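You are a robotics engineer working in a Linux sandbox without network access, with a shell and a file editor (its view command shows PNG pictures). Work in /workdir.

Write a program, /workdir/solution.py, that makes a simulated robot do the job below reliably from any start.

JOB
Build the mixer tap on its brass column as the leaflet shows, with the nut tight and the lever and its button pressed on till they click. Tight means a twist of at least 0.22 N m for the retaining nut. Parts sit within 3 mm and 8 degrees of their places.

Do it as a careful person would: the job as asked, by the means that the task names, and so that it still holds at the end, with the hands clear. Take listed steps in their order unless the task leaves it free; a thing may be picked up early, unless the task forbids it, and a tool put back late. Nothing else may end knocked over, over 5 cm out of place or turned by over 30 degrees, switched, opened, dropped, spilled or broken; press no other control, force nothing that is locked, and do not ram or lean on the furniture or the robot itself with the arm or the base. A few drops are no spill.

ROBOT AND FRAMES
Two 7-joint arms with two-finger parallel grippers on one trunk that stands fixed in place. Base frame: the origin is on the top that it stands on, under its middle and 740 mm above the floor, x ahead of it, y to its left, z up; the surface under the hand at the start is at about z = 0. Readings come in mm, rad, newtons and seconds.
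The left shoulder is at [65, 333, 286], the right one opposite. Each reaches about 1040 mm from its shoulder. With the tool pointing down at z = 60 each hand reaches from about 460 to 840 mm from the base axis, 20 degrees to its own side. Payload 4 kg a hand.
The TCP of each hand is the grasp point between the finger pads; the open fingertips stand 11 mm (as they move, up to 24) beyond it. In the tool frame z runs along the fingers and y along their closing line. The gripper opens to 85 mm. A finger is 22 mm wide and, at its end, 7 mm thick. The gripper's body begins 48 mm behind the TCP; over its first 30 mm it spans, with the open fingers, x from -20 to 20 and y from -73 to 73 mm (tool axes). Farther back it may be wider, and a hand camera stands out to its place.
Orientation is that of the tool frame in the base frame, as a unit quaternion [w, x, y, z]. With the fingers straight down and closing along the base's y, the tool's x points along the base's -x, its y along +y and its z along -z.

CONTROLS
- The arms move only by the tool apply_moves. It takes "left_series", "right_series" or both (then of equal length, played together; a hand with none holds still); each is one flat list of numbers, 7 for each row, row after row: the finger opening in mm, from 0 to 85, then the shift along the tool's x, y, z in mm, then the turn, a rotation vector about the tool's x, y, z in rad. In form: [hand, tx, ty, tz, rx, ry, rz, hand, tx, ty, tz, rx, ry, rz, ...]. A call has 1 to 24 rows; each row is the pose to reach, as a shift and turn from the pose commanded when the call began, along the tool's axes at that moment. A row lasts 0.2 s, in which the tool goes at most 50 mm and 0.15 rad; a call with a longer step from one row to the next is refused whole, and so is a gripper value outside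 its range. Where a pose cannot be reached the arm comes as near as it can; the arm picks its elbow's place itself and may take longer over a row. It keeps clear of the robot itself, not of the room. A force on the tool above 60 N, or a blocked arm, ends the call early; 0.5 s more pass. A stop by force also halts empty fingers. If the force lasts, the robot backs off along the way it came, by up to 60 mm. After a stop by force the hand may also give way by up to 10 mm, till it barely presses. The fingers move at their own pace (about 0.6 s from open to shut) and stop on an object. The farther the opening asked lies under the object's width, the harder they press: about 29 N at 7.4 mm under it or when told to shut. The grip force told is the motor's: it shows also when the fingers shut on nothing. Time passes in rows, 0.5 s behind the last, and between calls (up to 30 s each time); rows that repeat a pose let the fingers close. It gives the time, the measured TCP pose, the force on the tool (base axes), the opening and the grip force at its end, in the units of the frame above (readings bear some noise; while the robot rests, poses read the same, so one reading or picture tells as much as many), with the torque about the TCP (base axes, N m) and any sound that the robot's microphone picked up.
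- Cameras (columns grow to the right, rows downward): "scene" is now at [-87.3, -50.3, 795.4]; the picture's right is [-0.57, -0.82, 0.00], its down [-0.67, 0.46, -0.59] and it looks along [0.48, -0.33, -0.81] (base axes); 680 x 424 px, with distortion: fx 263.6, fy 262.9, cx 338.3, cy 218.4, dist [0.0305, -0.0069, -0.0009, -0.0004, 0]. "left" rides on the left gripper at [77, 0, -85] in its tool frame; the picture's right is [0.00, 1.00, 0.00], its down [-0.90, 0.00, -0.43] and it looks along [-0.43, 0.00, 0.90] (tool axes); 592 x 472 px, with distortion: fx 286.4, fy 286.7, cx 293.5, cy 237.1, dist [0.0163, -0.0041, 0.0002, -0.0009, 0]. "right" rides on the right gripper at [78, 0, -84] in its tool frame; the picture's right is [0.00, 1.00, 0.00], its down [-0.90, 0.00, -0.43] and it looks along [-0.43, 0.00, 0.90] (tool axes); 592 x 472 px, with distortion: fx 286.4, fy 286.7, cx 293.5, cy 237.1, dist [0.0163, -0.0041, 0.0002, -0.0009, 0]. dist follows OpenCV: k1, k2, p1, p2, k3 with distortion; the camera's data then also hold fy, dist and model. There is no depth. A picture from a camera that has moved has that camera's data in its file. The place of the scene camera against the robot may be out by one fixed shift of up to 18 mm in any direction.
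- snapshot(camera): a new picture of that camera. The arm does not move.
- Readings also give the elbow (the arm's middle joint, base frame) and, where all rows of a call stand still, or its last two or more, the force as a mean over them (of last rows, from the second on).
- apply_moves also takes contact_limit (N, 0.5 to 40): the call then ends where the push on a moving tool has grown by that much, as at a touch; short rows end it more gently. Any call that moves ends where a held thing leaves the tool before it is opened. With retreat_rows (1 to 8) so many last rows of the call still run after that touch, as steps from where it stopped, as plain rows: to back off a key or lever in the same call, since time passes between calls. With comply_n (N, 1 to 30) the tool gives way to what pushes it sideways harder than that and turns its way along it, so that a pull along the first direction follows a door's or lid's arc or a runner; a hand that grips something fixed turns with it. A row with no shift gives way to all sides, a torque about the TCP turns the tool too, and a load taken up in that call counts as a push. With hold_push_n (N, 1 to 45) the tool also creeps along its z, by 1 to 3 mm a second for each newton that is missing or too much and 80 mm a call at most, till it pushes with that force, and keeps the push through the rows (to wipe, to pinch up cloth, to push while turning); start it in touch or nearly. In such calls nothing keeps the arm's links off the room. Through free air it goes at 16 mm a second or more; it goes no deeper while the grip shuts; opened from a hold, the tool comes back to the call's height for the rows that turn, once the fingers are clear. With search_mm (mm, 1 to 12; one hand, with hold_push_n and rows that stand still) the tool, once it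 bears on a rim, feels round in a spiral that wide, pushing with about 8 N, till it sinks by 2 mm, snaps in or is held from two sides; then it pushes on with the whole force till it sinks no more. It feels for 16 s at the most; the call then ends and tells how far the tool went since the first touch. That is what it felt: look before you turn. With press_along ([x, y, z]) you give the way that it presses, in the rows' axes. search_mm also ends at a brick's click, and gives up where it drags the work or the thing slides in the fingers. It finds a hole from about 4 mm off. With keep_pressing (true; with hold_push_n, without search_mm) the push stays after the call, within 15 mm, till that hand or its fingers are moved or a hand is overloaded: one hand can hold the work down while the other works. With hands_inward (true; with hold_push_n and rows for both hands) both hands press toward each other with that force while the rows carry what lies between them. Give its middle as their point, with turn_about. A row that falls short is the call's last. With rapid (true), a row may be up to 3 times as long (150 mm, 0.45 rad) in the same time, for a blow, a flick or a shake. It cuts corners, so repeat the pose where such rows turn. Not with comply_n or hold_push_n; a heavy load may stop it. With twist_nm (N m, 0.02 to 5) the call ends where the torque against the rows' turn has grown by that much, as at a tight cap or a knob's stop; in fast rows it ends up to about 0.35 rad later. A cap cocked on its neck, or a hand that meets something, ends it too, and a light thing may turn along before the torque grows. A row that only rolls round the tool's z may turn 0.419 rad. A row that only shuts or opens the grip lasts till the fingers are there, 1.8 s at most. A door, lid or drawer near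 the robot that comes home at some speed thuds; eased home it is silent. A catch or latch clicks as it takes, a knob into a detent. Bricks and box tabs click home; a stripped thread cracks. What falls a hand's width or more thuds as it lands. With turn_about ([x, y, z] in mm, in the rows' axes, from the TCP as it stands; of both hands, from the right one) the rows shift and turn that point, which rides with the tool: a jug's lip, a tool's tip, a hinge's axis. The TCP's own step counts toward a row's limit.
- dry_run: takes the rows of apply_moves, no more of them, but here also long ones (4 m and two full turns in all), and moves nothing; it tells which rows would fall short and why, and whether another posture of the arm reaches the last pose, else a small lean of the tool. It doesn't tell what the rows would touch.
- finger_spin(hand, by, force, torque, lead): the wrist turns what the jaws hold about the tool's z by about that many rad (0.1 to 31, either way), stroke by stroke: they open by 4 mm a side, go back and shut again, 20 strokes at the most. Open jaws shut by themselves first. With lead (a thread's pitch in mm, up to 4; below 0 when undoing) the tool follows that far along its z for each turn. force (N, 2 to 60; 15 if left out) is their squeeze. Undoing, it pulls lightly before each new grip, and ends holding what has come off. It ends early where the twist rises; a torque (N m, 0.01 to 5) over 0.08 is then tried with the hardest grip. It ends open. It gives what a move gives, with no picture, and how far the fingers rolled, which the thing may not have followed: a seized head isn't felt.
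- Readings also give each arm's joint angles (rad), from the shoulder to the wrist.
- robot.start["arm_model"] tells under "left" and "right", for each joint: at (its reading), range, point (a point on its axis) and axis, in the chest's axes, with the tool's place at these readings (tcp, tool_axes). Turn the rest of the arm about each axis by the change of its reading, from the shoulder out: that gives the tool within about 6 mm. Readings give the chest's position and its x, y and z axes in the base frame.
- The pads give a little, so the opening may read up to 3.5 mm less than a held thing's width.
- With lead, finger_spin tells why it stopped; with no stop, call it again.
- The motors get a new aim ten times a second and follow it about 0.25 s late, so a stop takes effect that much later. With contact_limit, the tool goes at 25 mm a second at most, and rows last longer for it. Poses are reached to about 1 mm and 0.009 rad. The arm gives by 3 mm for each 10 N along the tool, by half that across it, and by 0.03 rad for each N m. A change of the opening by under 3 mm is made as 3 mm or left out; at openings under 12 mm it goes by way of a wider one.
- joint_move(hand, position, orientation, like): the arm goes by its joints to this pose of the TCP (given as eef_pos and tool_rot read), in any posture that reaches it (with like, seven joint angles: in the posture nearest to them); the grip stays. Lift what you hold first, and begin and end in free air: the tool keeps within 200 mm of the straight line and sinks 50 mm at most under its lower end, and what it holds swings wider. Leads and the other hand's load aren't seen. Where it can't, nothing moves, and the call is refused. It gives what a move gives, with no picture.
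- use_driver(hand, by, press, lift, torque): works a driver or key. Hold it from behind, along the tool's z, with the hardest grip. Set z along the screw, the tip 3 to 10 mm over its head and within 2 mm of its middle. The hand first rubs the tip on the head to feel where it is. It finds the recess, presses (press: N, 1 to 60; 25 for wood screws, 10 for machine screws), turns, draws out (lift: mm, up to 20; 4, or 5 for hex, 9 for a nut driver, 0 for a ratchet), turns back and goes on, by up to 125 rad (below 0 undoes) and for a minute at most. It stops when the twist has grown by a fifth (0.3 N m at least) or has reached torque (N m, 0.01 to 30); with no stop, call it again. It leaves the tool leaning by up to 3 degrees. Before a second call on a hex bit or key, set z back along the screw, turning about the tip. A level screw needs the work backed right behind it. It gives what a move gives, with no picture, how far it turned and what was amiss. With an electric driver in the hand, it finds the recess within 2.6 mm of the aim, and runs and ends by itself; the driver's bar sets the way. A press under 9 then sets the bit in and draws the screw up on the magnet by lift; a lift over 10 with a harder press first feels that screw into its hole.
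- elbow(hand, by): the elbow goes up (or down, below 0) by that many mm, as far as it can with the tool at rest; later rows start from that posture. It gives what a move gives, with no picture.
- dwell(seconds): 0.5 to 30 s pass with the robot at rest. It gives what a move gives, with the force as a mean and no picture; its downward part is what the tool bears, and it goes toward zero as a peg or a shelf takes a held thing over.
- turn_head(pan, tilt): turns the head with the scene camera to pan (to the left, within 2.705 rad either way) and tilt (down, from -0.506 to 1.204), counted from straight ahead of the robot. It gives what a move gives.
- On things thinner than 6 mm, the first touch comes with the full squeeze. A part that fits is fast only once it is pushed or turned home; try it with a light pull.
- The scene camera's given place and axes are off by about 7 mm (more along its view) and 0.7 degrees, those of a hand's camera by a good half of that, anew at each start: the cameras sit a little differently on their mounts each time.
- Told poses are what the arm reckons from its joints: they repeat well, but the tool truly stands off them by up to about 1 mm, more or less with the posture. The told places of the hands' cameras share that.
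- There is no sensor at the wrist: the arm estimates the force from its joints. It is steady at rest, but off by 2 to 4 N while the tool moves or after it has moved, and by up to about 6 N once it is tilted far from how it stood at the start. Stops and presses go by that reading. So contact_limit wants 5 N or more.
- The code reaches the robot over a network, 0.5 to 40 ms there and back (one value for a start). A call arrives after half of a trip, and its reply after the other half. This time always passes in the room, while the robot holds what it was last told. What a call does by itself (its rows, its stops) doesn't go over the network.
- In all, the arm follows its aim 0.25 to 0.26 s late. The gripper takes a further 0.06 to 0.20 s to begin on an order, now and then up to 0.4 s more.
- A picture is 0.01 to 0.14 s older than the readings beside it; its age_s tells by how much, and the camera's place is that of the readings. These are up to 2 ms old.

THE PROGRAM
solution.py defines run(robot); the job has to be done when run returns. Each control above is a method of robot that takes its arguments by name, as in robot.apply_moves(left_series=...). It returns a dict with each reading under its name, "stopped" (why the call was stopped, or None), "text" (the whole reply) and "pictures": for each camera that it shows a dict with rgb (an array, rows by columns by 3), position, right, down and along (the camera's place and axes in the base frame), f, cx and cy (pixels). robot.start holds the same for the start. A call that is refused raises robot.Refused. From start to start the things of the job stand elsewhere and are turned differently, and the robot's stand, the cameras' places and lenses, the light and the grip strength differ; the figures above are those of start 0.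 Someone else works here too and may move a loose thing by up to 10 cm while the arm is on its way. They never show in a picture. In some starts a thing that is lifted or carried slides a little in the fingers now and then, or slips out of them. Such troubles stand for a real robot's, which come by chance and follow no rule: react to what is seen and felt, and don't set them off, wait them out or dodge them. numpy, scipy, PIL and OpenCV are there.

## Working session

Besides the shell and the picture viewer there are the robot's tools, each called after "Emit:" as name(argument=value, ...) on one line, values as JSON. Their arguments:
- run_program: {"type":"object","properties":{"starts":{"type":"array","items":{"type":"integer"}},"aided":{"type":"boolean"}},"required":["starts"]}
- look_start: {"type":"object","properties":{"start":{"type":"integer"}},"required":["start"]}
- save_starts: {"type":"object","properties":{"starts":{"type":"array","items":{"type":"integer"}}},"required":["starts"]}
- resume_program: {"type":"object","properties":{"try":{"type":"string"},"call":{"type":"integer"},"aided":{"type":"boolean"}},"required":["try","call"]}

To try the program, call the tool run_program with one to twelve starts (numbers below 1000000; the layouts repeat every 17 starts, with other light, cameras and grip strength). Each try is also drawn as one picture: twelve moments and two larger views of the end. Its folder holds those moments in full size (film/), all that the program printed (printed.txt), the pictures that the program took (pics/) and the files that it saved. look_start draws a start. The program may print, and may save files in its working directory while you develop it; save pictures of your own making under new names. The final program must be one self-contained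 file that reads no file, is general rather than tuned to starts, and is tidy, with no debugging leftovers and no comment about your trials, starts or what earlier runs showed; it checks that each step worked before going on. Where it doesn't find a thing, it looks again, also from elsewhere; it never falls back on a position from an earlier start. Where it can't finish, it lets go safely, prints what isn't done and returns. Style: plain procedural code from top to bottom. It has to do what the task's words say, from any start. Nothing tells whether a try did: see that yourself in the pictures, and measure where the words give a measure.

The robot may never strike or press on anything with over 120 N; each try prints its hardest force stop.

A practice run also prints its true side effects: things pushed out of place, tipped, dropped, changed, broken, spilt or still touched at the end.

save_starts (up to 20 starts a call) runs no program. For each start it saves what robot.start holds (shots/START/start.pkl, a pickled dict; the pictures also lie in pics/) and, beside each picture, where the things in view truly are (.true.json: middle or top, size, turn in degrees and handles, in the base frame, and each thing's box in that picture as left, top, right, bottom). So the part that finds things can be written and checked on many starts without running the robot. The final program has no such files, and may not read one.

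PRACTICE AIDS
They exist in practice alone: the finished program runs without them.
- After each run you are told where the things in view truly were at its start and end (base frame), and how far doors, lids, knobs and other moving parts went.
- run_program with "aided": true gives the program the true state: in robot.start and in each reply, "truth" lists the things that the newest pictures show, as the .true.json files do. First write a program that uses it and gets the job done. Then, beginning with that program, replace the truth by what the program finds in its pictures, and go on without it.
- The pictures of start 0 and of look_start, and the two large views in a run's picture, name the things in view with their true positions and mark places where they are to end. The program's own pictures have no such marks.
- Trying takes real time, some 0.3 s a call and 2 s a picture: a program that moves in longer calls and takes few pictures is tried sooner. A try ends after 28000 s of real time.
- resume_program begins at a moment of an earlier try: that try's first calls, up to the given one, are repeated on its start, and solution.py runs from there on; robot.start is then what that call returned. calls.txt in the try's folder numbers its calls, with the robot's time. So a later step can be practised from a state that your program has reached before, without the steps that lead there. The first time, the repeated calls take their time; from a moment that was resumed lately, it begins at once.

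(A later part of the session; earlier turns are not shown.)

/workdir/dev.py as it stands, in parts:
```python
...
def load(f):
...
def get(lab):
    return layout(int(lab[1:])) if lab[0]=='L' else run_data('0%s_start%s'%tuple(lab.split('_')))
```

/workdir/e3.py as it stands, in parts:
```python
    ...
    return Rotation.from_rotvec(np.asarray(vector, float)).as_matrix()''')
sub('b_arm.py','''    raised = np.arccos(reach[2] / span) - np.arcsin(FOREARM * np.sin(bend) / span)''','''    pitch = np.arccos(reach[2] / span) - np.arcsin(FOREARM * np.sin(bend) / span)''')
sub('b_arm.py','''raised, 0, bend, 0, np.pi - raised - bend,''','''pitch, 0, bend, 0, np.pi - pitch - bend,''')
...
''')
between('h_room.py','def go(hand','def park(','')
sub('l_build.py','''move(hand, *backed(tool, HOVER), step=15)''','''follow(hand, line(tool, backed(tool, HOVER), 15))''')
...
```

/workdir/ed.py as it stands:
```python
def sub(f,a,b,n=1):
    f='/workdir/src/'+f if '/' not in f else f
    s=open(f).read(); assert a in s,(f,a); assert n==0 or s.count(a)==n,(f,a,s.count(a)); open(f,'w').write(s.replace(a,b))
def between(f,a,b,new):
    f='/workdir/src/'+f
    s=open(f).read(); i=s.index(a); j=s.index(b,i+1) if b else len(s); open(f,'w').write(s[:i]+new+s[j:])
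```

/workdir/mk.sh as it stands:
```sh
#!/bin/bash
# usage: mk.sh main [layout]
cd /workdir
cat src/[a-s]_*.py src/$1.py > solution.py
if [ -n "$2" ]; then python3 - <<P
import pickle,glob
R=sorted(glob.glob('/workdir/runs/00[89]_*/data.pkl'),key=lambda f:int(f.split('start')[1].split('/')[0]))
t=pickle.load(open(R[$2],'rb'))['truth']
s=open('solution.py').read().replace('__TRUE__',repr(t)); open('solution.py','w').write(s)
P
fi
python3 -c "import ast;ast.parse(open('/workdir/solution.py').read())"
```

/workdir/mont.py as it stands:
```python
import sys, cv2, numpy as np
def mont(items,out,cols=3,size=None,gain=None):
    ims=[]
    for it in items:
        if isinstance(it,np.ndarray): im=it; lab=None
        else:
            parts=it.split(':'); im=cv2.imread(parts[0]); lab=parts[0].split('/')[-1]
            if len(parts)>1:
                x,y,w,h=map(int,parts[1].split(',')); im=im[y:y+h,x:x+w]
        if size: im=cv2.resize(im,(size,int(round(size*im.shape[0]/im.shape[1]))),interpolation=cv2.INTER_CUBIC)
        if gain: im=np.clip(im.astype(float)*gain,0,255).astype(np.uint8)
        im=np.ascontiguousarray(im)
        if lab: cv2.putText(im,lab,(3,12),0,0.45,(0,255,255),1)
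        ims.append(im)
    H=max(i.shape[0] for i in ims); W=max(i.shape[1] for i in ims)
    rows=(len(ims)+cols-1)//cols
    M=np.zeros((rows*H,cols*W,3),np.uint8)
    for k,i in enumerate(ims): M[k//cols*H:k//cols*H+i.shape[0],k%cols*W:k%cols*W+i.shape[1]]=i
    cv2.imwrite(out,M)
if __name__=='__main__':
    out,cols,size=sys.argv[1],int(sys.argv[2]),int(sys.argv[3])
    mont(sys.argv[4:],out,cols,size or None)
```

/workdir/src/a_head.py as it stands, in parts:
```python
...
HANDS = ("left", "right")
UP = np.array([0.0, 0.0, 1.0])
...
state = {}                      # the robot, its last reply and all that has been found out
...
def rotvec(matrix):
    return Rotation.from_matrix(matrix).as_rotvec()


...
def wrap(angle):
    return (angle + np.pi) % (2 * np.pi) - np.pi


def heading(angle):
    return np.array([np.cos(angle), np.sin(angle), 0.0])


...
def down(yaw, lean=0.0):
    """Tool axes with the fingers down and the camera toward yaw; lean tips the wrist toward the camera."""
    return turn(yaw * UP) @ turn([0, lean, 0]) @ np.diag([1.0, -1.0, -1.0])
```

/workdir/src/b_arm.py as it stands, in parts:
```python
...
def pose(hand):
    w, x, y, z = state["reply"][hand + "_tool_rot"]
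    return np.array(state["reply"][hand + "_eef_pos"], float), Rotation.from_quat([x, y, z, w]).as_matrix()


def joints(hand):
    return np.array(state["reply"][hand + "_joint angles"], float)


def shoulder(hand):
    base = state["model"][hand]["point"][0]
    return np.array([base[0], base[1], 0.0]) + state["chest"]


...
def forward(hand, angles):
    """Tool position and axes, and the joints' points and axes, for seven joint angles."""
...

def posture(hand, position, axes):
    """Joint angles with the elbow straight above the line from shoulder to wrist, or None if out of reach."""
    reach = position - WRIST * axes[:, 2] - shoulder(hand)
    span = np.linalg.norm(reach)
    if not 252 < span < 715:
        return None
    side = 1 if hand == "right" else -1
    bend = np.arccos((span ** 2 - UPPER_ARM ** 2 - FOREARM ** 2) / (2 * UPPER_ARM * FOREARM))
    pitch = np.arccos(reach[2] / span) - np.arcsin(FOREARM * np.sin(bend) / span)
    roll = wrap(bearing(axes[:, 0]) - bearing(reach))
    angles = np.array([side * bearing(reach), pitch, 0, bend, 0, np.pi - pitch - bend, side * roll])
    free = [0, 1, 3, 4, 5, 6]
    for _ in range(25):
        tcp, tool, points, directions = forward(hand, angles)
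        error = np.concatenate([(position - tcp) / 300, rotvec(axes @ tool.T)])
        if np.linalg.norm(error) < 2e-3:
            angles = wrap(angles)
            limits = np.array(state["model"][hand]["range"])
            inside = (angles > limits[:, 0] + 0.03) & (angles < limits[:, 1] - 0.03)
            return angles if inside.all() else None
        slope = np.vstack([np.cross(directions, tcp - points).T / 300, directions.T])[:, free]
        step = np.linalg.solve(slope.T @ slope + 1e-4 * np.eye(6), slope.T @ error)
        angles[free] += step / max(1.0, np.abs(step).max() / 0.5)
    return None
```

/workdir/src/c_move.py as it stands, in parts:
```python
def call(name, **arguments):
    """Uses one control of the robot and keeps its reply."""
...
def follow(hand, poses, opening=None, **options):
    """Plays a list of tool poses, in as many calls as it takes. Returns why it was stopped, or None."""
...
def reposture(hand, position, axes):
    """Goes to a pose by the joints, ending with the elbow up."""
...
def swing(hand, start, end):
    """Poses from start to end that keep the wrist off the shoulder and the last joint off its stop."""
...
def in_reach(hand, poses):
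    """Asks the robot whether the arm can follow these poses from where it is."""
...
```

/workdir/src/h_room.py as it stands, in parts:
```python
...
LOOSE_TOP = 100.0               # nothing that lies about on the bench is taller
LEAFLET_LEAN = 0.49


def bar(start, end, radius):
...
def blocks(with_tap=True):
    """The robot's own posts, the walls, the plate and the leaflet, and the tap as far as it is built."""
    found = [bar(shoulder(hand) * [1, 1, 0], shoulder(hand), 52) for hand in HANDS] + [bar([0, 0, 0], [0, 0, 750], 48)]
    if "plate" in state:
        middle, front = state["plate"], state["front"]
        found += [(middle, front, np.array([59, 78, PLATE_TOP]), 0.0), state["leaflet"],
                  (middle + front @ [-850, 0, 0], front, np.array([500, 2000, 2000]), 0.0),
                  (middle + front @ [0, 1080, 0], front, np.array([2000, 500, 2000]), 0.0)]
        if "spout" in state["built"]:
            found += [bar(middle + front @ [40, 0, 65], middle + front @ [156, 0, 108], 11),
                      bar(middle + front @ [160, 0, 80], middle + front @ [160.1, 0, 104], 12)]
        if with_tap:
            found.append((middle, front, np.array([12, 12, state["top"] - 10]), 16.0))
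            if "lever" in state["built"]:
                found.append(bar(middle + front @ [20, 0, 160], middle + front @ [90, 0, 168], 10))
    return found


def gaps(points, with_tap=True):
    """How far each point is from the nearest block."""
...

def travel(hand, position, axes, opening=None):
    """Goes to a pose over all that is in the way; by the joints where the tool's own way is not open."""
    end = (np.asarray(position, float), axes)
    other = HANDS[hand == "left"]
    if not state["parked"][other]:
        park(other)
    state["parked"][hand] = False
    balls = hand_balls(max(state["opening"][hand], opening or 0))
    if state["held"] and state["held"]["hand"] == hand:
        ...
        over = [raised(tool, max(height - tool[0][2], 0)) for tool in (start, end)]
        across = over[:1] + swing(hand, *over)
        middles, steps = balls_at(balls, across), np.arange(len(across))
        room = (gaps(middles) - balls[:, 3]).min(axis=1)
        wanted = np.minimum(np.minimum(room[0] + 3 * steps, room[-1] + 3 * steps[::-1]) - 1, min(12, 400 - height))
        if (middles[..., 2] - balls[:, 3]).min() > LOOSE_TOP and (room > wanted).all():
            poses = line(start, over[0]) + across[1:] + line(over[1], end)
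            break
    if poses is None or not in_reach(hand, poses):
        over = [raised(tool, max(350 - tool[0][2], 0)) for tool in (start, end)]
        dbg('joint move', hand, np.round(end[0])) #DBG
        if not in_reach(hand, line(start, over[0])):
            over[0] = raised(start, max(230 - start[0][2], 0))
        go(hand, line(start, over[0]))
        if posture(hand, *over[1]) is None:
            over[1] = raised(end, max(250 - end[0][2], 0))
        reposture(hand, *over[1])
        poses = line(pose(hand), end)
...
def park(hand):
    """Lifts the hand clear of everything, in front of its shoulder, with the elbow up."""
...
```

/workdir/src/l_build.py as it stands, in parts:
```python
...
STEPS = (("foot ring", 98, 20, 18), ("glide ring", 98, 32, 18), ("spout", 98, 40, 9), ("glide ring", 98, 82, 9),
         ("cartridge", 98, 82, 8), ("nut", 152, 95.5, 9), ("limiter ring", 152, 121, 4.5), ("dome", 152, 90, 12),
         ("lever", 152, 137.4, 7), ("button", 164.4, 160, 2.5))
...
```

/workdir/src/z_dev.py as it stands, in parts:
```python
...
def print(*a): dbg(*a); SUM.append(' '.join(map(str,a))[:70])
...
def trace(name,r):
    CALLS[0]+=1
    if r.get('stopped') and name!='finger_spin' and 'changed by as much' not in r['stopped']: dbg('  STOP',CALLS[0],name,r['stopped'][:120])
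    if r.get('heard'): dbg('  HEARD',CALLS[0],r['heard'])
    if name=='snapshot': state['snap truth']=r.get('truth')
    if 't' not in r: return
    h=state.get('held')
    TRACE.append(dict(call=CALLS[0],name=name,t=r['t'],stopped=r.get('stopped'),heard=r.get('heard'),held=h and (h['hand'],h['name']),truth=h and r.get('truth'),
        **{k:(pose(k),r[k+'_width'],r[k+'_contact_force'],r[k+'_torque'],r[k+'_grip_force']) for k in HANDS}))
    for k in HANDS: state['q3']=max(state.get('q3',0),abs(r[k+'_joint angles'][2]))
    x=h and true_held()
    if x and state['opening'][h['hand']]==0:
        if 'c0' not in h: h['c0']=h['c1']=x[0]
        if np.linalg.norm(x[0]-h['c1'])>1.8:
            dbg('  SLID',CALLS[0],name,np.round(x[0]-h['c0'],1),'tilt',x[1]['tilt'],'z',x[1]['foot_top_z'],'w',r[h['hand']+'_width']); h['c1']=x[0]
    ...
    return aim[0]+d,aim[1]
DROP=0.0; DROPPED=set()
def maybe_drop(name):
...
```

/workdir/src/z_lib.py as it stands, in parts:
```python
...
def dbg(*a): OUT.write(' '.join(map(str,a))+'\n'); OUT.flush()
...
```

```bash
cd /workdir; cat > src/y6.py <<'E'


exec(open('/workdir/src/z_lib.py').read()) if False else None
E
cp src/z_lib.py src/y6.py; cat >> src/y6.py <<'E'
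def J(h,label): dbg(label,h,np.round(pose(h)[0]),np.round(joints(h),2),state['reply'][h+'_elbow'])
def run(robot):
    np.set_printoptions(precision=2,suppress=True)
    cameras = HANDS + ("scene",)
    state.update({"robot": robot, "reply": robot.start, "model": robot.start["arm_model"],
                  "chest": np.array(robot.start["chest position"]), "opening": dict.fromkeys(HANDS, 85.0),
                  "parked": dict.fromkeys(HANDS, False), "held": None, "upset": False, "column": {}, "bench": {},
                  "mount": dict.fromkeys(cameras, np.zeros(6)), "offset": dict.fromkeys(cameras, np.zeros(3)),
                  "built": [], "top": STEPS[0][1], "clicks": 0, "nut turned": 0.0, "done": 0})
    for h in HANDS: park(h); J(h,'park')
    h='right'; home=(shoulder(h)*[1,1,0]+[330,0,330],down(0))
    for chunk in (20,4):
      for az,rad,z,roll in ((1.4,420,320,0),(1.4,420,320,-1),(1.0,420,320,1),(1.0,520,180,0),(0.8,300,320,0)):
        reposture(h,*home); J(h,f'--- chunk {chunk} az {az} rad {rad} z {z} roll {roll}')
        far=(shoulder(h)*[1,1,0]+rad*heading(az)+z*UP,down(az+roll))
        for label,end in (('out',far),('back',home)):
            P=swing(h,pose(h),end)
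            for i in range(0,len(P),chunk):
                s=follow(h,P[i:i+chunk]); J(h,label)
                if s: dbg(s); break
    r=call('elbow',hand=h,by=100); J(h,'elbow up'); dbg(r['text'][:600])
E
./mk.sh y6
```

```text
(no output)
```

Emit:
run_program(starts=[3], aided=true)

```text
start 3: the program ran to its end; ended at 111 s after 65 calls; force stops 0; side effects: none; picture: runs/042_start3/film.png
truly, at the start (base frame, mm): foot ring middle [265.0, -87.0, 6.0], turned 16.0 degrees; glide ring middle [157.0, -336.0, 4.0], turned -108.0 degrees; swivel spout middle [426.0, -245.0, 32.0], turned -160.0 degrees; glide ring middle [226.0, -769.0, 4.0], turned -4.0 degrees; mixer cartridge middle [321.0, -630.0, 35.0], turned -37.0 degrees; limiter ring middle [262.0, -179.0, 5.0], turned 146.0 degrees; cover dome middle [213.0, -473.0, 22.0], turned -154.0 degrees; retaining nut middle [110.0, -738.0, 15.0], turned -173.0 degrees; tap lever middle [427.0, -729.0, 17.0], turned 42.0 degrees; cover button middle [174.0, -548.0, 8.0], turned -16.0 degrees; filter cartridge middle [285.0, 85.0, 48.0], turned 25.0 degrees; filter cartridge middle [355.0, 155.0, 48.0], turned 50.0 degrees; spout rest middle [410.0, -219.0, 23.0], turned -15.0 degrees
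truly, at the end (base frame, mm): foot ring middle [265.0, -87.0, 6.0], turned 16.0 degrees; glide ring middle [157.0, -336.0, 4.0], turned -108.0 degrees; swivel spout middle [426.0, -245.0, 32.0], turned -160.0 degrees; glide ring middle [226.0, -769.0, 4.0], turned -4.0 degrees; mixer cartridge middle [321.0, -630.0, 35.0], turned -37.0 degrees; limiter ring middle [262.0, -179.0, 5.0], turned 146.0 degrees; cover dome middle [213.0, -473.0, 22.0], turned -154.0 degrees; retaining nut middle [110.0, -738.0, 15.0], turned -173.0 degrees; tap lever middle [427.0, -729.0, 17.0], turned 42.0 degrees; cover button middle [174.0, -548.0, 8.0], turned -16.0 degrees; filter housing middle [395.0, 347.0, 93.0], turned -90.0 degrees; stained cartridge middle [395.0, 347.0, 82.0], turned -10.0 degrees; filter base middle [395.0, 415.0, 85.0], turned -90.0 degrees; filter cartridge middle [355.0, 155.0, 48.0], turned 50.0 degrees; spout rest middle [410.0, -219.0, 23.0], turned -15.0 degrees; filter cartridge middle [255.0, 175.0, 48.0], turned 0.0 degrees
```

```bash
cd /workdir; cat runs/042*/log.txt | cut -c1-150
```

```text
park left [390. 330. 330.] [ 0.57  0.04  0.61  1.75 -0.03  1.36  0.04] [82.1, 323.1, 706.1]
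park right [ 390. -330.  330.] [-0.51  0.08 -0.55  1.71  0.05  1.36 -0.05] [84.0, -350.0, 704.9]
--- chunk 20 az 1.4 rad 420 z 320 roll 0 right [ 390. -330.  330.] [-0.04  0.06 -0.04  1.73  0.01  1.36 -0.01] [83.0, -336.0, 706.2]
out right [129.  84. 323.] [ 0.89  0.34 -0.72  1.48  0.23  1.4  -0.22] [151.1, -228.1, 683.9]
back right [ 391. -331.  329.] [-0.05  0.06 -0.04  1.72  0.    1.36  0.01] [86.1, -337.1, 706.2]
--- chunk 20 az 1.4 rad 420 z 320 roll -1 right [ 390. -330.  330.] [-0.05  0.05 -0.04  1.73  0.    1.35  0.  ] [81.0, -336.1, 706.1]
out right [132.  85. 321.] [ 0.92  0.34 -0.67  1.48  0.21  1.4  -1.2 ] [148.9, -225.0, 683.1]
back right [ 391. -330.  329.] [-0.04  0.06 -0.04  1.72  0.    1.36  0.01] [86.0, -335.9, 706.1]
--- chunk 20 az 1.0 rad 420 z 320 roll 1 right [ 390. -330.  330.] [-0.04  0.06 -0.04  1.72  0.    1.36  0.01] [84.0, -336.0, 706.1]
out right [288.  24. 318.] [ 0.58  0.33 -0.59  1.48  0.18  1.39  0.82] [174.8, -263.0, 685.0]
back right [ 388. -331.  330.] [-0.04  0.05 -0.04  1.73  0.    1.36  0.01] [80.9, -336.0, 706.0]
--- chunk 20 az 1.0 rad 520 z 180 roll 0 right [ 390. -330.  330.] [-0.04  0.05 -0.04  1.73  0.    1.35  0.  ] [81.9, -335.9, 705.9]
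out right [343. 108. 180.] [ 0.78  0.64 -0.36  1.42  0.24  1.13 -0.19] [242.1, -158.1, 624.2]
back right [ 389. -331.  330.] [-0.01  0.06  0.    1.73  0.    1.36  0.01] [83.1, -336.0, 706.1]
--- chunk 20 az 0.8 rad 300 z 320 roll 0 right [ 390. -330.  330.] [-0.    0.06 -0.    1.73  0.    1.36  0.  ] [83.8, -335.1, 705.8]
out right [ 269. -115.  320.] [ 0.39 -0.   -0.4   1.82  0.    1.32  0.  ] [58.8, -337.0, 707.0]
back right [ 390. -332.  329.] [-0.01  0.06  0.    1.73 -0.01  1.36  0.01] [84.0, -335.9, 706.2]
--- chunk 4 az 1.4 rad 420 z 320 roll 0 right [ 390. -331.  330.] [-0.01  0.05  0.    1.73 -0.    1.36  0.01] [82.0, -336.1, 705.7]
out right [ 336. -211.  326.] [ 0.2  -0.   -0.21  1.8   0.    1.35  0.  ] [57.2, -336.0, 707.0]
out right [ 262. -108.  325.] [ 0.41 -0.   -0.42  1.81 -0.    1.34  0.01] [58.0, -337.2, 707.0]
out right [198.   9. 322.] [ 0.67  0.18 -0.61  1.64  0.11  1.35 -0.11] [122.2, -288.8, 700.1]
out right [131.  84. 320.] [ 0.91  0.34 -0.68  1.48  0.21  1.4  -0.21] [150.0, -225.0, 683.0]
back right [217. -19. 322.] [ 0.59  0.13 -0.57  1.69  0.07  1.34 -0.08] [107.0, -306.1, 702.9]
back right [ 283. -130.  325.] [ 0.35 -0.   -0.38  1.8   0.    1.34  0.  ] [58.9, -336.9, 706.9]
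back right [ 346. -242.  328.] [ 0.13 -0.01 -0.15  1.8  -0.01  1.35  0.02] [54.0, -336.0, 707.1]
back right [ 391. -330.  330.] [-0.01  0.06 -0.01  1.73  0.01  1.36 -0.  ] [83.2, -335.9, 706.0]
--- chunk 4 az 1.4 rad 420 z 320 roll -1 right [ 390. -330.  330.] [-0.01  0.06 -0.01  1.73  0.    1.36  0.  ] [83.9, -336.0, 706.0]
out right [ 334. -213.  327.] [ 0.19 -0.01 -0.21  1.81  0.    1.34 -0.28] [53.9, -337.1, 707.0]
out right [ 262. -106.  324.] [ 0.4   0.   -0.43  1.8   0.    1.34 -0.6 ] [61.0, -336.1, 707.0]
out right [198.   9. 323.] [ 0.68  0.19 -0.6   1.63  0.1   1.36 -0.95] [122.9, -288.0, 700.1]
out right [132.  84. 319.] [ 0.94  0.34 -0.65  1.48  0.21  1.39 -1.2 ] [145.0, -223.9, 683.9]
back right [217. -20. 322.] [ 0.59  0.13 -0.57  1.7   0.06  1.33 -0.86] [104.3, -308.1, 704.0]
back right [ 284. -131.  325.] [ 0.35 -0.   -0.38  1.81  0.01  1.34 -0.52] [58.1, -337.1, 707.0]
back right [ 347. -241.  327.] [ 0.13 -0.01 -0.16  1.8  -0.    1.35 -0.21] [56.0, -336.1, 706.9]
back right [ 390. -330.  331.] [-0.01  0.05 -0.01  1.73  0.    1.36  0.  ] [82.1, -336.0, 706.0]
--- chunk 4 az 1.0 rad 420 z 320 roll 1 right [ 390. -330.  330.] [-0.01  0.05 -0.01  1.73  0.    1.36 -0.  ] [83.1, -336.2, 706.0]
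out right [ 368. -254.  327.] [ 0.11  0.03 -0.14  1.76  0.01  1.35  0.24] [72.1, -334.1, 706.1]
out right [ 351. -178.  326.] [ 0.23  0.06 -0.26  1.74  0.02  1.34  0.46] [84.2, -330.0, 706.1]
out right [330. -91. 323.] [ 0.37  0.14 -0.4   1.66  0.06  1.34  0.65] [117.0, -314.1, 702.9]
out right [295.   7. 320.] [ 0.56  0.3  -0.55  1.51  0.15  1.38  0.82] [166.2, -271.8, 688.8]
out right [288.  23. 320.] [ 0.6   0.32 -0.56  1.48  0.18  1.39  0.83] [170.9, -262.0, 686.0]
back right [326. -78. 322.] [ 0.39  0.17 -0.43  1.64  0.07  1.34  0.68] [124.9, -310.1, 701.0]
back right [ 348. -166.  325.] [ 0.24  0.07 -0.29  1.73  0.02  1.34  0.5 ] [88.0, -328.9, 705.9]
back right [ 365. -243.  327.] [ 0.12  0.03 -0.16  1.76  0.01  1.35  0.27] [73.1, -333.9, 706.2]
back right [ 386. -318.  330.] [-0.    0.04 -0.03  1.74  0.    1.35  0.05] [78.1, -335.0, 705.9]
back right [ 390. -330.  330.] [-0.02  0.06 -0.02  1.73  0.    1.36 -0.  ] [82.8, -336.0, 705.9]
--- chunk 4 az 1.0 rad 520 z 180 roll 0 right [ 390. -330.  330.] [-0.02  0.06 -0.02  1.73  0.    1.36 -0.  ] [82.8, -336.0, 705.9]
out right [ 385. -211.  277.] [ 0.18  0.14 -0.19  1.82  0.03  1.19 -0.03] [116.1, -325.1, 702.9]
out right [386. -86. 234.] [ 0.4   0.33 -0.31  1.72  0.11  1.11 -0.11] [186.0, -281.9, 685.2]
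out right [365.  39. 198.] [ 0.65  0.53 -0.36  1.55  0.21  1.1  -0.18] [232.9, -207.0, 649.1]
out right [341. 108. 180.] [ 0.77  0.64 -0.38  1.43  0.25  1.11 -0.19] [243.0, -161.0, 625.1]
back right [380. -15. 214.] [ 0.53  0.44 -0.35  1.64  0.16  1.09 -0.14] [217.0, -243.8, 667.1]
back right [ 387. -143.  253.] [ 0.3   0.23 -0.26  1.79  0.06  1.13 -0.06] [151.9, -307.0, 696.0]
back right [ 384. -265.  300.] [ 0.09  0.08 -0.11  1.8   0.01  1.26 -0.01] [93.0, -331.9, 705.0]
back right [ 390. -330.  330.] [-0.02  0.05 -0.01  1.73 -0.    1.35  0.  ] [82.0, -336.0, 705.9]
--- chunk 4 az 0.8 rad 300 z 320 roll 0 right [ 390. -330.  330.] [-0.02  0.05 -0.01  1.73  0.    1.35  0.  ] [82.0, -336.0, 705.9]
out right [ 336. -213.  325.] [ 0.18 -0.01 -0.21  1.81 -0.    1.34  0.  ] [56.0, -335.9, 707.3]
out right [ 269. -115.  320.] [ 0.38  0.   -0.41  1.82  0.    1.33  0.  ] [60.9, -335.9, 707.1]
back right [ 341. -224.  325.] [ 0.16 -0.01 -0.19  1.81 -0.    1.34  0.01] [57.0, -335.9, 707.1]
back right [ 389. -330.  330.] [-0.02  0.05 -0.01  1.74 -0.    1.35  0.01] [81.0, -336.2, 706.0]
elbow up right [ 389. -330.  330.] [-0.02  0.05 -0.01  1.74 -0.    1.35  0.01] [80.0, -335.9, 706.0]
t: 111.2
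left_eef_pos: [390.0, 329.7, 329.8]
left_tool_rot: [0.0, 1.0, -0.002, 0.001]
left_contact_force: [1.4, -0.7, -0.3]
left_torque: [0.17, 0.16, -0.01]
left_width: 85.1
left_grip_force: 0.1
left_joint angles: [0.567, 0.045, 0.606, 1.747, -0.026, 1.356, 0.045]
left_elbow: [82.9, 323.1, 705.9]
right_eef_pos: [389.0, -330.0, 329.6]
right_tool_rot: [-0.001, 1.0, 0.004, 0.003]
right_contact_force: [0.9, -0.4, 1.8]
right_torque: [0.15, 0.17, -0.05]
right_width: 85.1
right_grip_force: 0.1
right_joint angles: [-0.017, 0.049, -0.012, 1.737, -0.002, 1.351, 0.014]
right_elbow: [80.0, -335.9, 706.0]
```

```bash
cd /workdir; export OMP_NUM_THREADS=1; cat > t_el.py <<'E'
from dev import *
d=get('41_2000')
def sim(hand,angles,poses,pull=0.0):
    out=[]
    for position,axes in poses:
        for _ in range(3):
            tcp,tool,points,directions=forward(hand,angles)
            error=np.concatenate([(position-tcp)/300,rotvec(axes@tool.T)])
            slope=np.vstack([np.cross(directions,tcp-points).T/300,directions.T])
            angles=angles+slope.T@np.linalg.solve(slope@slope.T+1e-4*np.eye(6),error)
        out.append((angles,points[3]))
    return out
h='right'; home=(shoulder(h)*[1,1,0]+[330,0,330],down(0))
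def setpose(q):
    p,A,*_=forward(h,q); x,y,z,w=Rotation.from_matrix(A).as_quat()
    state['reply']={h+'_eef_pos':p,h+'_tool_rot':[w,x,y,z],h+'_joint angles':q}
for az,rad,z,roll in ((1.4,420,320,0),(1.4,420,320,-1),(1.0,420,320,1),(1.0,520,180,0),(0.8,300,320,0)):
    q=np.array([-0.04,0.06,-0.04,1.73,0.01,1.36,-0.01]); setpose(q)
    far=(shoulder(h)*[1,1,0]+rad*heading(az)+z*UP,down(az+roll))
    o=sim(h,q,swing(h,pose(h),far)); print('out',o[-1][0],o[-1][1]); q=o[-1][0]; setpose(q)
    o=sim(h,q,swing(h,pose(h),home)); print('back',o[-1][0],o[-1][1])
# replay the run
T=[t for t in d['trace'] if 180<=t['call']<=257]
q=np.array([-0.04,0.06,-0.04,1.73,0.01,1.36,-0.01]); setpose(q)
for t in T:
    end=t['right'][0]
    if np.linalg.norm(end[0]-pose(h)[0])<3: continue
    o=sim(h,q,swing(h,pose(h),end)); q=o[-1][0]; setpose(q); print(t['call'],t['name'],np.round(end[0]),q,np.round(o[-1][1]),round(min(e[1] for _,e in o)))
E
python t_el.py
```

```text
out [ 0.88  0.35 -0.73  1.48  0.24  1.4  -0.23] [ 154.9  -225.31  682.17]
back [-0.08  0.06 -0.08  1.73  0.    1.36 -0.  ] [  82.75 -337.18  705.85]
out [ 0.91  0.34 -0.69  1.48  0.22  1.39 -1.21] [ 150.25 -225.45  683.28]
back [-0.08  0.06 -0.09  1.73  0.    1.36 -0.  ] [  82.75 -337.37  705.84]
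out [ 0.57  0.33 -0.6   1.48  0.18  1.39  0.82] [ 173.97 -264.61  685.55]
back [-0.05  0.06 -0.05  1.73  0.    1.36  0.  ] [  82.74 -336.54  705.86]
out [ 0.76  0.65 -0.41  1.42  0.27  1.13 -0.21] [ 247.15 -161.34  622.87]
back [-0.07  0.06 -0.07  1.73  0.    1.36 -0.  ] [  82.75 -337.02  705.85]
out [ 0.35  0.   -0.44  1.82  0.    1.32  0.01] [  59.77 -336.53  706.48]
back [-0.04  0.05 -0.04  1.73  0.    1.36  0.  ] [  82.73 -336.32  705.86]
181 apply_moves [ 391. -329.  329.] [-0.04  0.06 -0.04  1.73  0.    1.36  0.  ] [  85. -336.  706.] -336
189 apply_moves [276.  14. 105.] [ 0.8   0.52 -0.29  1.93  0.22  0.71 -1.22] [ 210. -184.  651.] -335
191 apply_moves [276.  13.  29.] [ 0.86  0.68 -0.21  1.99  0.29  0.5  -1.29] [ 236. -133.  613.] -164
196 apply_moves [276.  13. 104.] [ 0.8   0.53 -0.29  1.93  0.22  0.71 -1.22] [ 212. -183.  650.] -183
198 apply_moves [ 389. -264.   98.] [-0.04  0.43 -0.3   2.16  0.23  0.58 -0.43] [ 233. -343.  669.] -343
199 apply_moves [ 391. -265.   64.] [-0.    0.51 -0.26  2.19  0.28  0.46 -0.47] [ 265. -337.  653.] -337
200 apply_moves [ 390. -265.   30.] [ 0.04  0.6  -0.2   2.22  0.33  0.35 -0.51] [ 297. -326.  634.] -327
203 apply_moves [ 390. -265.   88.] [-0.04  0.45 -0.31  2.17  0.25  0.55 -0.45] [ 242. -344.  665.] -344
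204 apply_moves [ 390. -265.  126.] [-0.09  0.37 -0.36  2.13  0.2   0.67 -0.4 ] [ 208. -349.  679.] -349
206 apply_moves [ 391. -330.  330.] [-0.33  0.07 -0.36  1.71  0.03  1.36 -0.03] [  85. -345.  706.] -355
233 apply_moves [ 380. -330.  320.] [-0.3   0.05 -0.31  1.77  0.01  1.33 -1.02] [  76. -341.  706.] -344
236 apply_moves [ 360. -220.  321.] [ 0.16  0.21 -0.49  1.66  0.3   1.54 -2.44] [ 143. -323.  698.] -341
239 apply_moves [442.  10. 320.] [ 0.04  0.46 -1.06  1.51  0.53  1.13 -0.41] [ 242. -332.  665.] -332
240 apply_moves [270.  35. 320.] [ 0.22  0.94 -1.67  1.33  0.66  1.76  1.44] [ 390. -270.  541.] -334
243 apply_moves [ 403. -220.  325.] [-0.83  0.41 -1.52  1.7   0.4   1.34  0.2 ] [ 161. -458.  674.] -462
244 apply_moves [ 389. -330.  331.] [-1.11  0.22 -1.33  1.71  0.22  1.38 -0.26] [  89. -412.  697.] -454
246 apply_moves [268.  34. 321.] [ 0.43  0.37 -1.14  1.63  0.64  1.36 -1.62] [ 196. -278.  681.] -388
249 apply_moves [147. 155. 320.] [ 0.49  0.89 -1.7   1.46  0.85  1.45  0.19] [ 350. -189.  556.] -276
250 apply_moves [132.  84. 320.] [ 0.62  1.1  -1.93  1.33  0.85  1.92  1.26] [ 371. -123.  480.] -182
253 apply_moves [ 349. -164.  324.] [-0.61  0.75 -1.95  1.78  0.71  1.56 -0.11] [ 285. -504.  596.] -504
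254 apply_moves [ 366. -218.  327.] [-0.79  0.69 -1.93  1.78  0.67  1.55 -0.31] [ 234. -527.  614.] -527
256 apply_moves [ 390. -330.  330.] [-1.08  0.59 -1.75  1.7   0.58  1.57 -0.71] [ 157. -538.  639.] -539
```

```bash
cd /workdir; rm src/y6.py; cat > e4.py <<'E'
exec(open('ed.py').read())
between('b_arm.py','''    free = [0, 1, 3, 4, 5, 6]''',None,'''    limits = np.array(state["model"][hand]["range"])
    for _ in range(25):
        angles, error = nudged(hand, angles, (position, axes), [1, 1, 0, 1, 1, 1, 1])
        if error < 2e-3:
            angles = wrap(angles)
            return angles if ((angles > limits[:, 0] + 0.03) & (angles < limits[:, 1] - 0.03)).all() else None
    return None


def elbow_way(hand, poses):
    """Where the elbow will be at these poses, which the arm follows with the least turn of its joints."""
    angles, places = joints(hand), []
    for tool in poses:
        for _ in range(2):
            angles = nudged(hand, angles, tool, np.ones(7))[0]
        places.append(forward(hand, angles)[2][3])
    return np.array(places)
''')
sub('b_arm.py','''def posture(hand, position, axes):''','''def nudged(hand, angles, tool, free):
    """Joint angles that come nearer to a tool pose by a turn of the free joints, and how far off the tool was."""
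    tcp, axes, points, directions = forward(hand, angles)
    error = np.concatenate([(tool[0] - tcp) / 300, rotvec(tool[1] @ axes.T)])
    slope = np.vstack([np.cross(directions, tcp - points).T / 300, directions.T]) * free
    step = np.linalg.solve(slope.T @ slope + 1e-4 * np.eye(7), slope.T @ error)
    return angles + step / max(1.0, np.abs(step).max() / 0.5), np.linalg.norm(error)


def posture(hand, position, axes):''')
sub('h_room.py','''    if poses is None or not in_reach(hand, poses):
''','''    if poses: dbg('  elbow gap', hand, round(gaps(elbow_way(hand, poses)).min())) if gaps(elbow_way(hand, poses)).min() < 80 else None #DBG
    if poses is None or gaps(elbow_way(hand, poses)).min() < 60 or not in_reach(hand, poses):
''')
sub('z_dev.py',"r[k+'_grip_force']) for k in HANDS}))","r[k+'_grip_force']) for k in HANDS},q={k:(r[k+'_joint angles'],r[k+'_elbow']) for k in HANDS}))")
E
python e4.py; python mkfinal.py; export OMP_NUM_THREADS=1; cat > t_el2.py <<'E'
from dev import *
for f in sorted(glob.glob('runs/04[01]_*/data.pkl')):
    d=pickle.load(open(f,'rb')); state.update(model=d['model'],chest=d['chest'],plate=d['plate'],front=d['front'],leaflet=d['leaflet'],built=[],top=98)
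    out=[]
    for h in HANDS:
        q=None
        def setpose(q):
            p,A,*_=forward(h,q); x,y,z,w=Rotation.from_matrix(A).as_quat()
            state['reply']={h+'_eef_pos':p,h+'_tool_rot':[w,x,y,z],h+'_joint angles':q}
        for t in d['trace']:
            end=t[h][0]
            if q is not None and np.linalg.norm(end[0]-pose(h)[0])<3 and t['name']!='joint_move': continue
            if q is None or t['name']=='joint_move':
                q2=posture(h,*end)
                if q2 is not None: q=q2; setpose(q)
                continue
            P=swing(h,pose(h),end); E=elbow_way(h,P); g=gaps(E)
            if g.min()<70: out.append((h[0],t['call'],int(g.min()),np.round(E[g.argmin()]).astype(int).tolist())); q=posture(h,*end) if posture(h,*end) is not None else q; setpose(q); continue
            for tool in P:
                for _ in range(2): q=nudged(h,q,tool,np.ones(7))[0]
            setpose(q)
    print(f[5:19],round(d['plate'][1]),out)
E
python t_el2.py
```

```text
unused ['run'] twice []
unused local in_reach {None}
2077 lines; long: []
040_start1003/ -385 [('r', 234, 60, [-10, -108, 637])]
040_start1006/ -485 []
040_start1008/ -435 []
040_start1010/ 65 [('l', 367, 21, [24, 65, 611]), ('l', 369, 25, [69, 27, 577]), ('l', 374, 30, [66, 44, 594]), ('l', 376, 64, [80, 79, 623])]
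040_start1011/ -436 []
040_start1012/ -535 []
040_start1014/ 65 [('r', 131, 57, [104, -19, 566]), ('r', 136, 31, [71, -35, 586]), ('r', 138, 56, [81, -65, 612])]
040_start1016/ -435 [('r', 176, 45, [-8, -93, 627])]
040_start1017/ -535 []
040_start1018/ -385 []
040_start1019/ -35 []
041_start1006/ -485 []
041_start1019/ -35 [('r', 234, -60, [-9, -675, 517])]
041_start2000/ 65 [('r', 253, 12, [274, -502, 605])]
041_start2001/ -35 [('r', 291, 67, [110, -34, 581])]
041_start2002/ -434 [('r', 363, 58, [421, -492, 142])]
041_start2003/ -536 []
041_start2004/ -385 []
041_start2005/ -36 []
041_start2006/ -385 []
041_start2007/ 116 [('l', 162, 69, [82, 84, 627])]
041_start2008/ -134 []
041_start2009/ -486 []
```

```bash
cd /workdir; cat > e5.py <<'E'
exec(open('ed.py').read())
sub('h_room.py','''    if poses: dbg('  elbow gap', hand, round(gaps(elbow_way(hand, poses)).min())) if gaps(elbow_way(hand, poses)).min() < 80 else None #DBG
    if poses is None or gaps(elbow_way(hand, poses)).min() < 60 or not in_reach(hand, poses):
''','''    if poses and not elbow_clear(hand, poses): dbg('  elbow', hand, np.round(joints(hand), 1), np.round(elbow_way(hand, poses).min(axis=0))) #DBG
    if poses is None or not elbow_clear(hand, poses) or not in_reach(hand, poses):
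''')
sub('h_room.py','''def travel(hand''','''def elbow_clear(hand, poses):
    """Whether the elbow keeps off the side wall while the tool follows these poses."""
    return "plate" not in state or ((elbow_way(hand, poses) - state["plate"]) @ state["front"][:, 1]).max() < WALL - 60


def travel(hand''')
sub('h_room.py','''LEAFLET_LEAN = 0.49
''','''LEAFLET_LEAN = 0.49
WALL = 580.0                    # how far to the right of the column the arms may go
''')
sub('h_room.py','front @ [0, 1080, 0]','front @ [0, WALL + 500, 0]')
E
python e5.py; python mkfinal.py; sed -n 60,125p src/h_room.py
```

```text
unused ['run'] twice []
unused local in_reach {None}
2083 lines; long: []
def part_balls(name, frame):
    """Middles and radii for a part in this pose."""
    radius, height = PARTS[name]["radius"], PARTS[name]["height"]
    small = min(radius, height / 2)
    balls = [(*((radius - small) * heading(angle)[:2]), z, small)
             for angle in np.arange(8) * np.pi / 4 for z in (small, height - small)]
    if name == "spout":
        balls += [(x, 0, 10 + 0.38 * x, 11) for x in range(40, 161, 12)] + [(160, 0, 42, 12)]
    if name == "lever":
        balls += [(x, 0, 16 + 0.15 * x, 8) for x in range(26, 91, 8)]
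    balls = np.array(balls)
    return np.column_stack([balls_at(balls, [frame])[0], balls[:, 3]])


def balls_at(balls, poses):
    """Where the balls' middles are at each of these poses."""
    return np.array([position + balls[:, :3] @ axes.T for position, axes in poses])


def clearance(balls, poses, with_tap=True):
    """How near the balls come to a block at any of these poses."""
    return float((gaps(balls_at(balls, poses), with_tap) - balls[:, 3]).min())


def elbow_clear(hand, poses):
    """Whether the elbow keeps off the side wall while the tool follows these poses."""
    return "plate" not in state or ((elbow_way(hand, poses) - state["plate"]) @ state["front"][:, 1]).max() < WALL - 60


def travel(hand, position, axes, opening=None):
    """Goes to a pose over all that is in the way; by the joints where the tool's own way is not open."""
    end = (np.asarray(position, float), axes)
    other = HANDS[hand == "left"]
    if not state["parked"][other]:
        park(other)
    state["parked"][hand] = False
    balls = hand_balls(max(state["opening"][hand], opening or 0))
    if state["held"] and state["held"]["hand"] == hand:
        balls = np.vstack([balls, part_balls(state["held"]["name"], state["held"]["pose"])])
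    start, poses = pose(hand), None
    for height in range(110, 400, 15):
        over = [raised(tool, max(height - tool[0][2], 0)) for tool in (start, end)]
        across = over[:1] + swing(hand, *over)
        middles, steps = balls_at(balls, across), np.arange(len(across))
        room = (gaps(middles) - balls[:, 3]).min(axis=1)
        wanted = np.minimum(np.minimum(room[0] + 3 * steps, room[-1] + 3 * steps[::-1]) - 1, min(12, 400 - height))
        if (middles[..., 2] - balls[:, 3]).min() > LOOSE_TOP and (room > wanted).all():
            poses = line(start, over[0]) + across[1:] + line(over[1], end)
            break
    if poses and not elbow_clear(hand, poses): dbg('  elbow', hand, np.round(joints(hand), 1), np.round(elbow_way(hand, poses).min(axis=0))) #DBG
    if poses is None or not elbow_clear(hand, poses) or not in_reach(hand, poses):
        over = [raised(tool, max(350 - tool[0][2], 0)) for tool in (start, end)]
        dbg('joint move', hand, np.round(end[0])) #DBG
        if not in_reach(hand, line(start, over[0])):
            over[0] = raised(start, max(230 - start[0][2], 0))
        go(hand, line(start, over[0]))
        if posture(hand, *over[1]) is None:
            over[1] = raised(end, max(250 - end[0][2], 0))
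        reposture(hand, *over[1])
        poses = line(pose(hand), end)
        if not in_reach(hand, poses):
            raise Trouble("the %s arm cannot come down at %s" % (hand, np.round(end[0])))
    go(hand, poses, opening)


def park(hand):
```

```bash
cd /workdir; sed -i 's/^DROP=0.0;/DROP=0.35;/' src/z_dev.py; ./mk.sh z_dev
```

```text
(no output)
```

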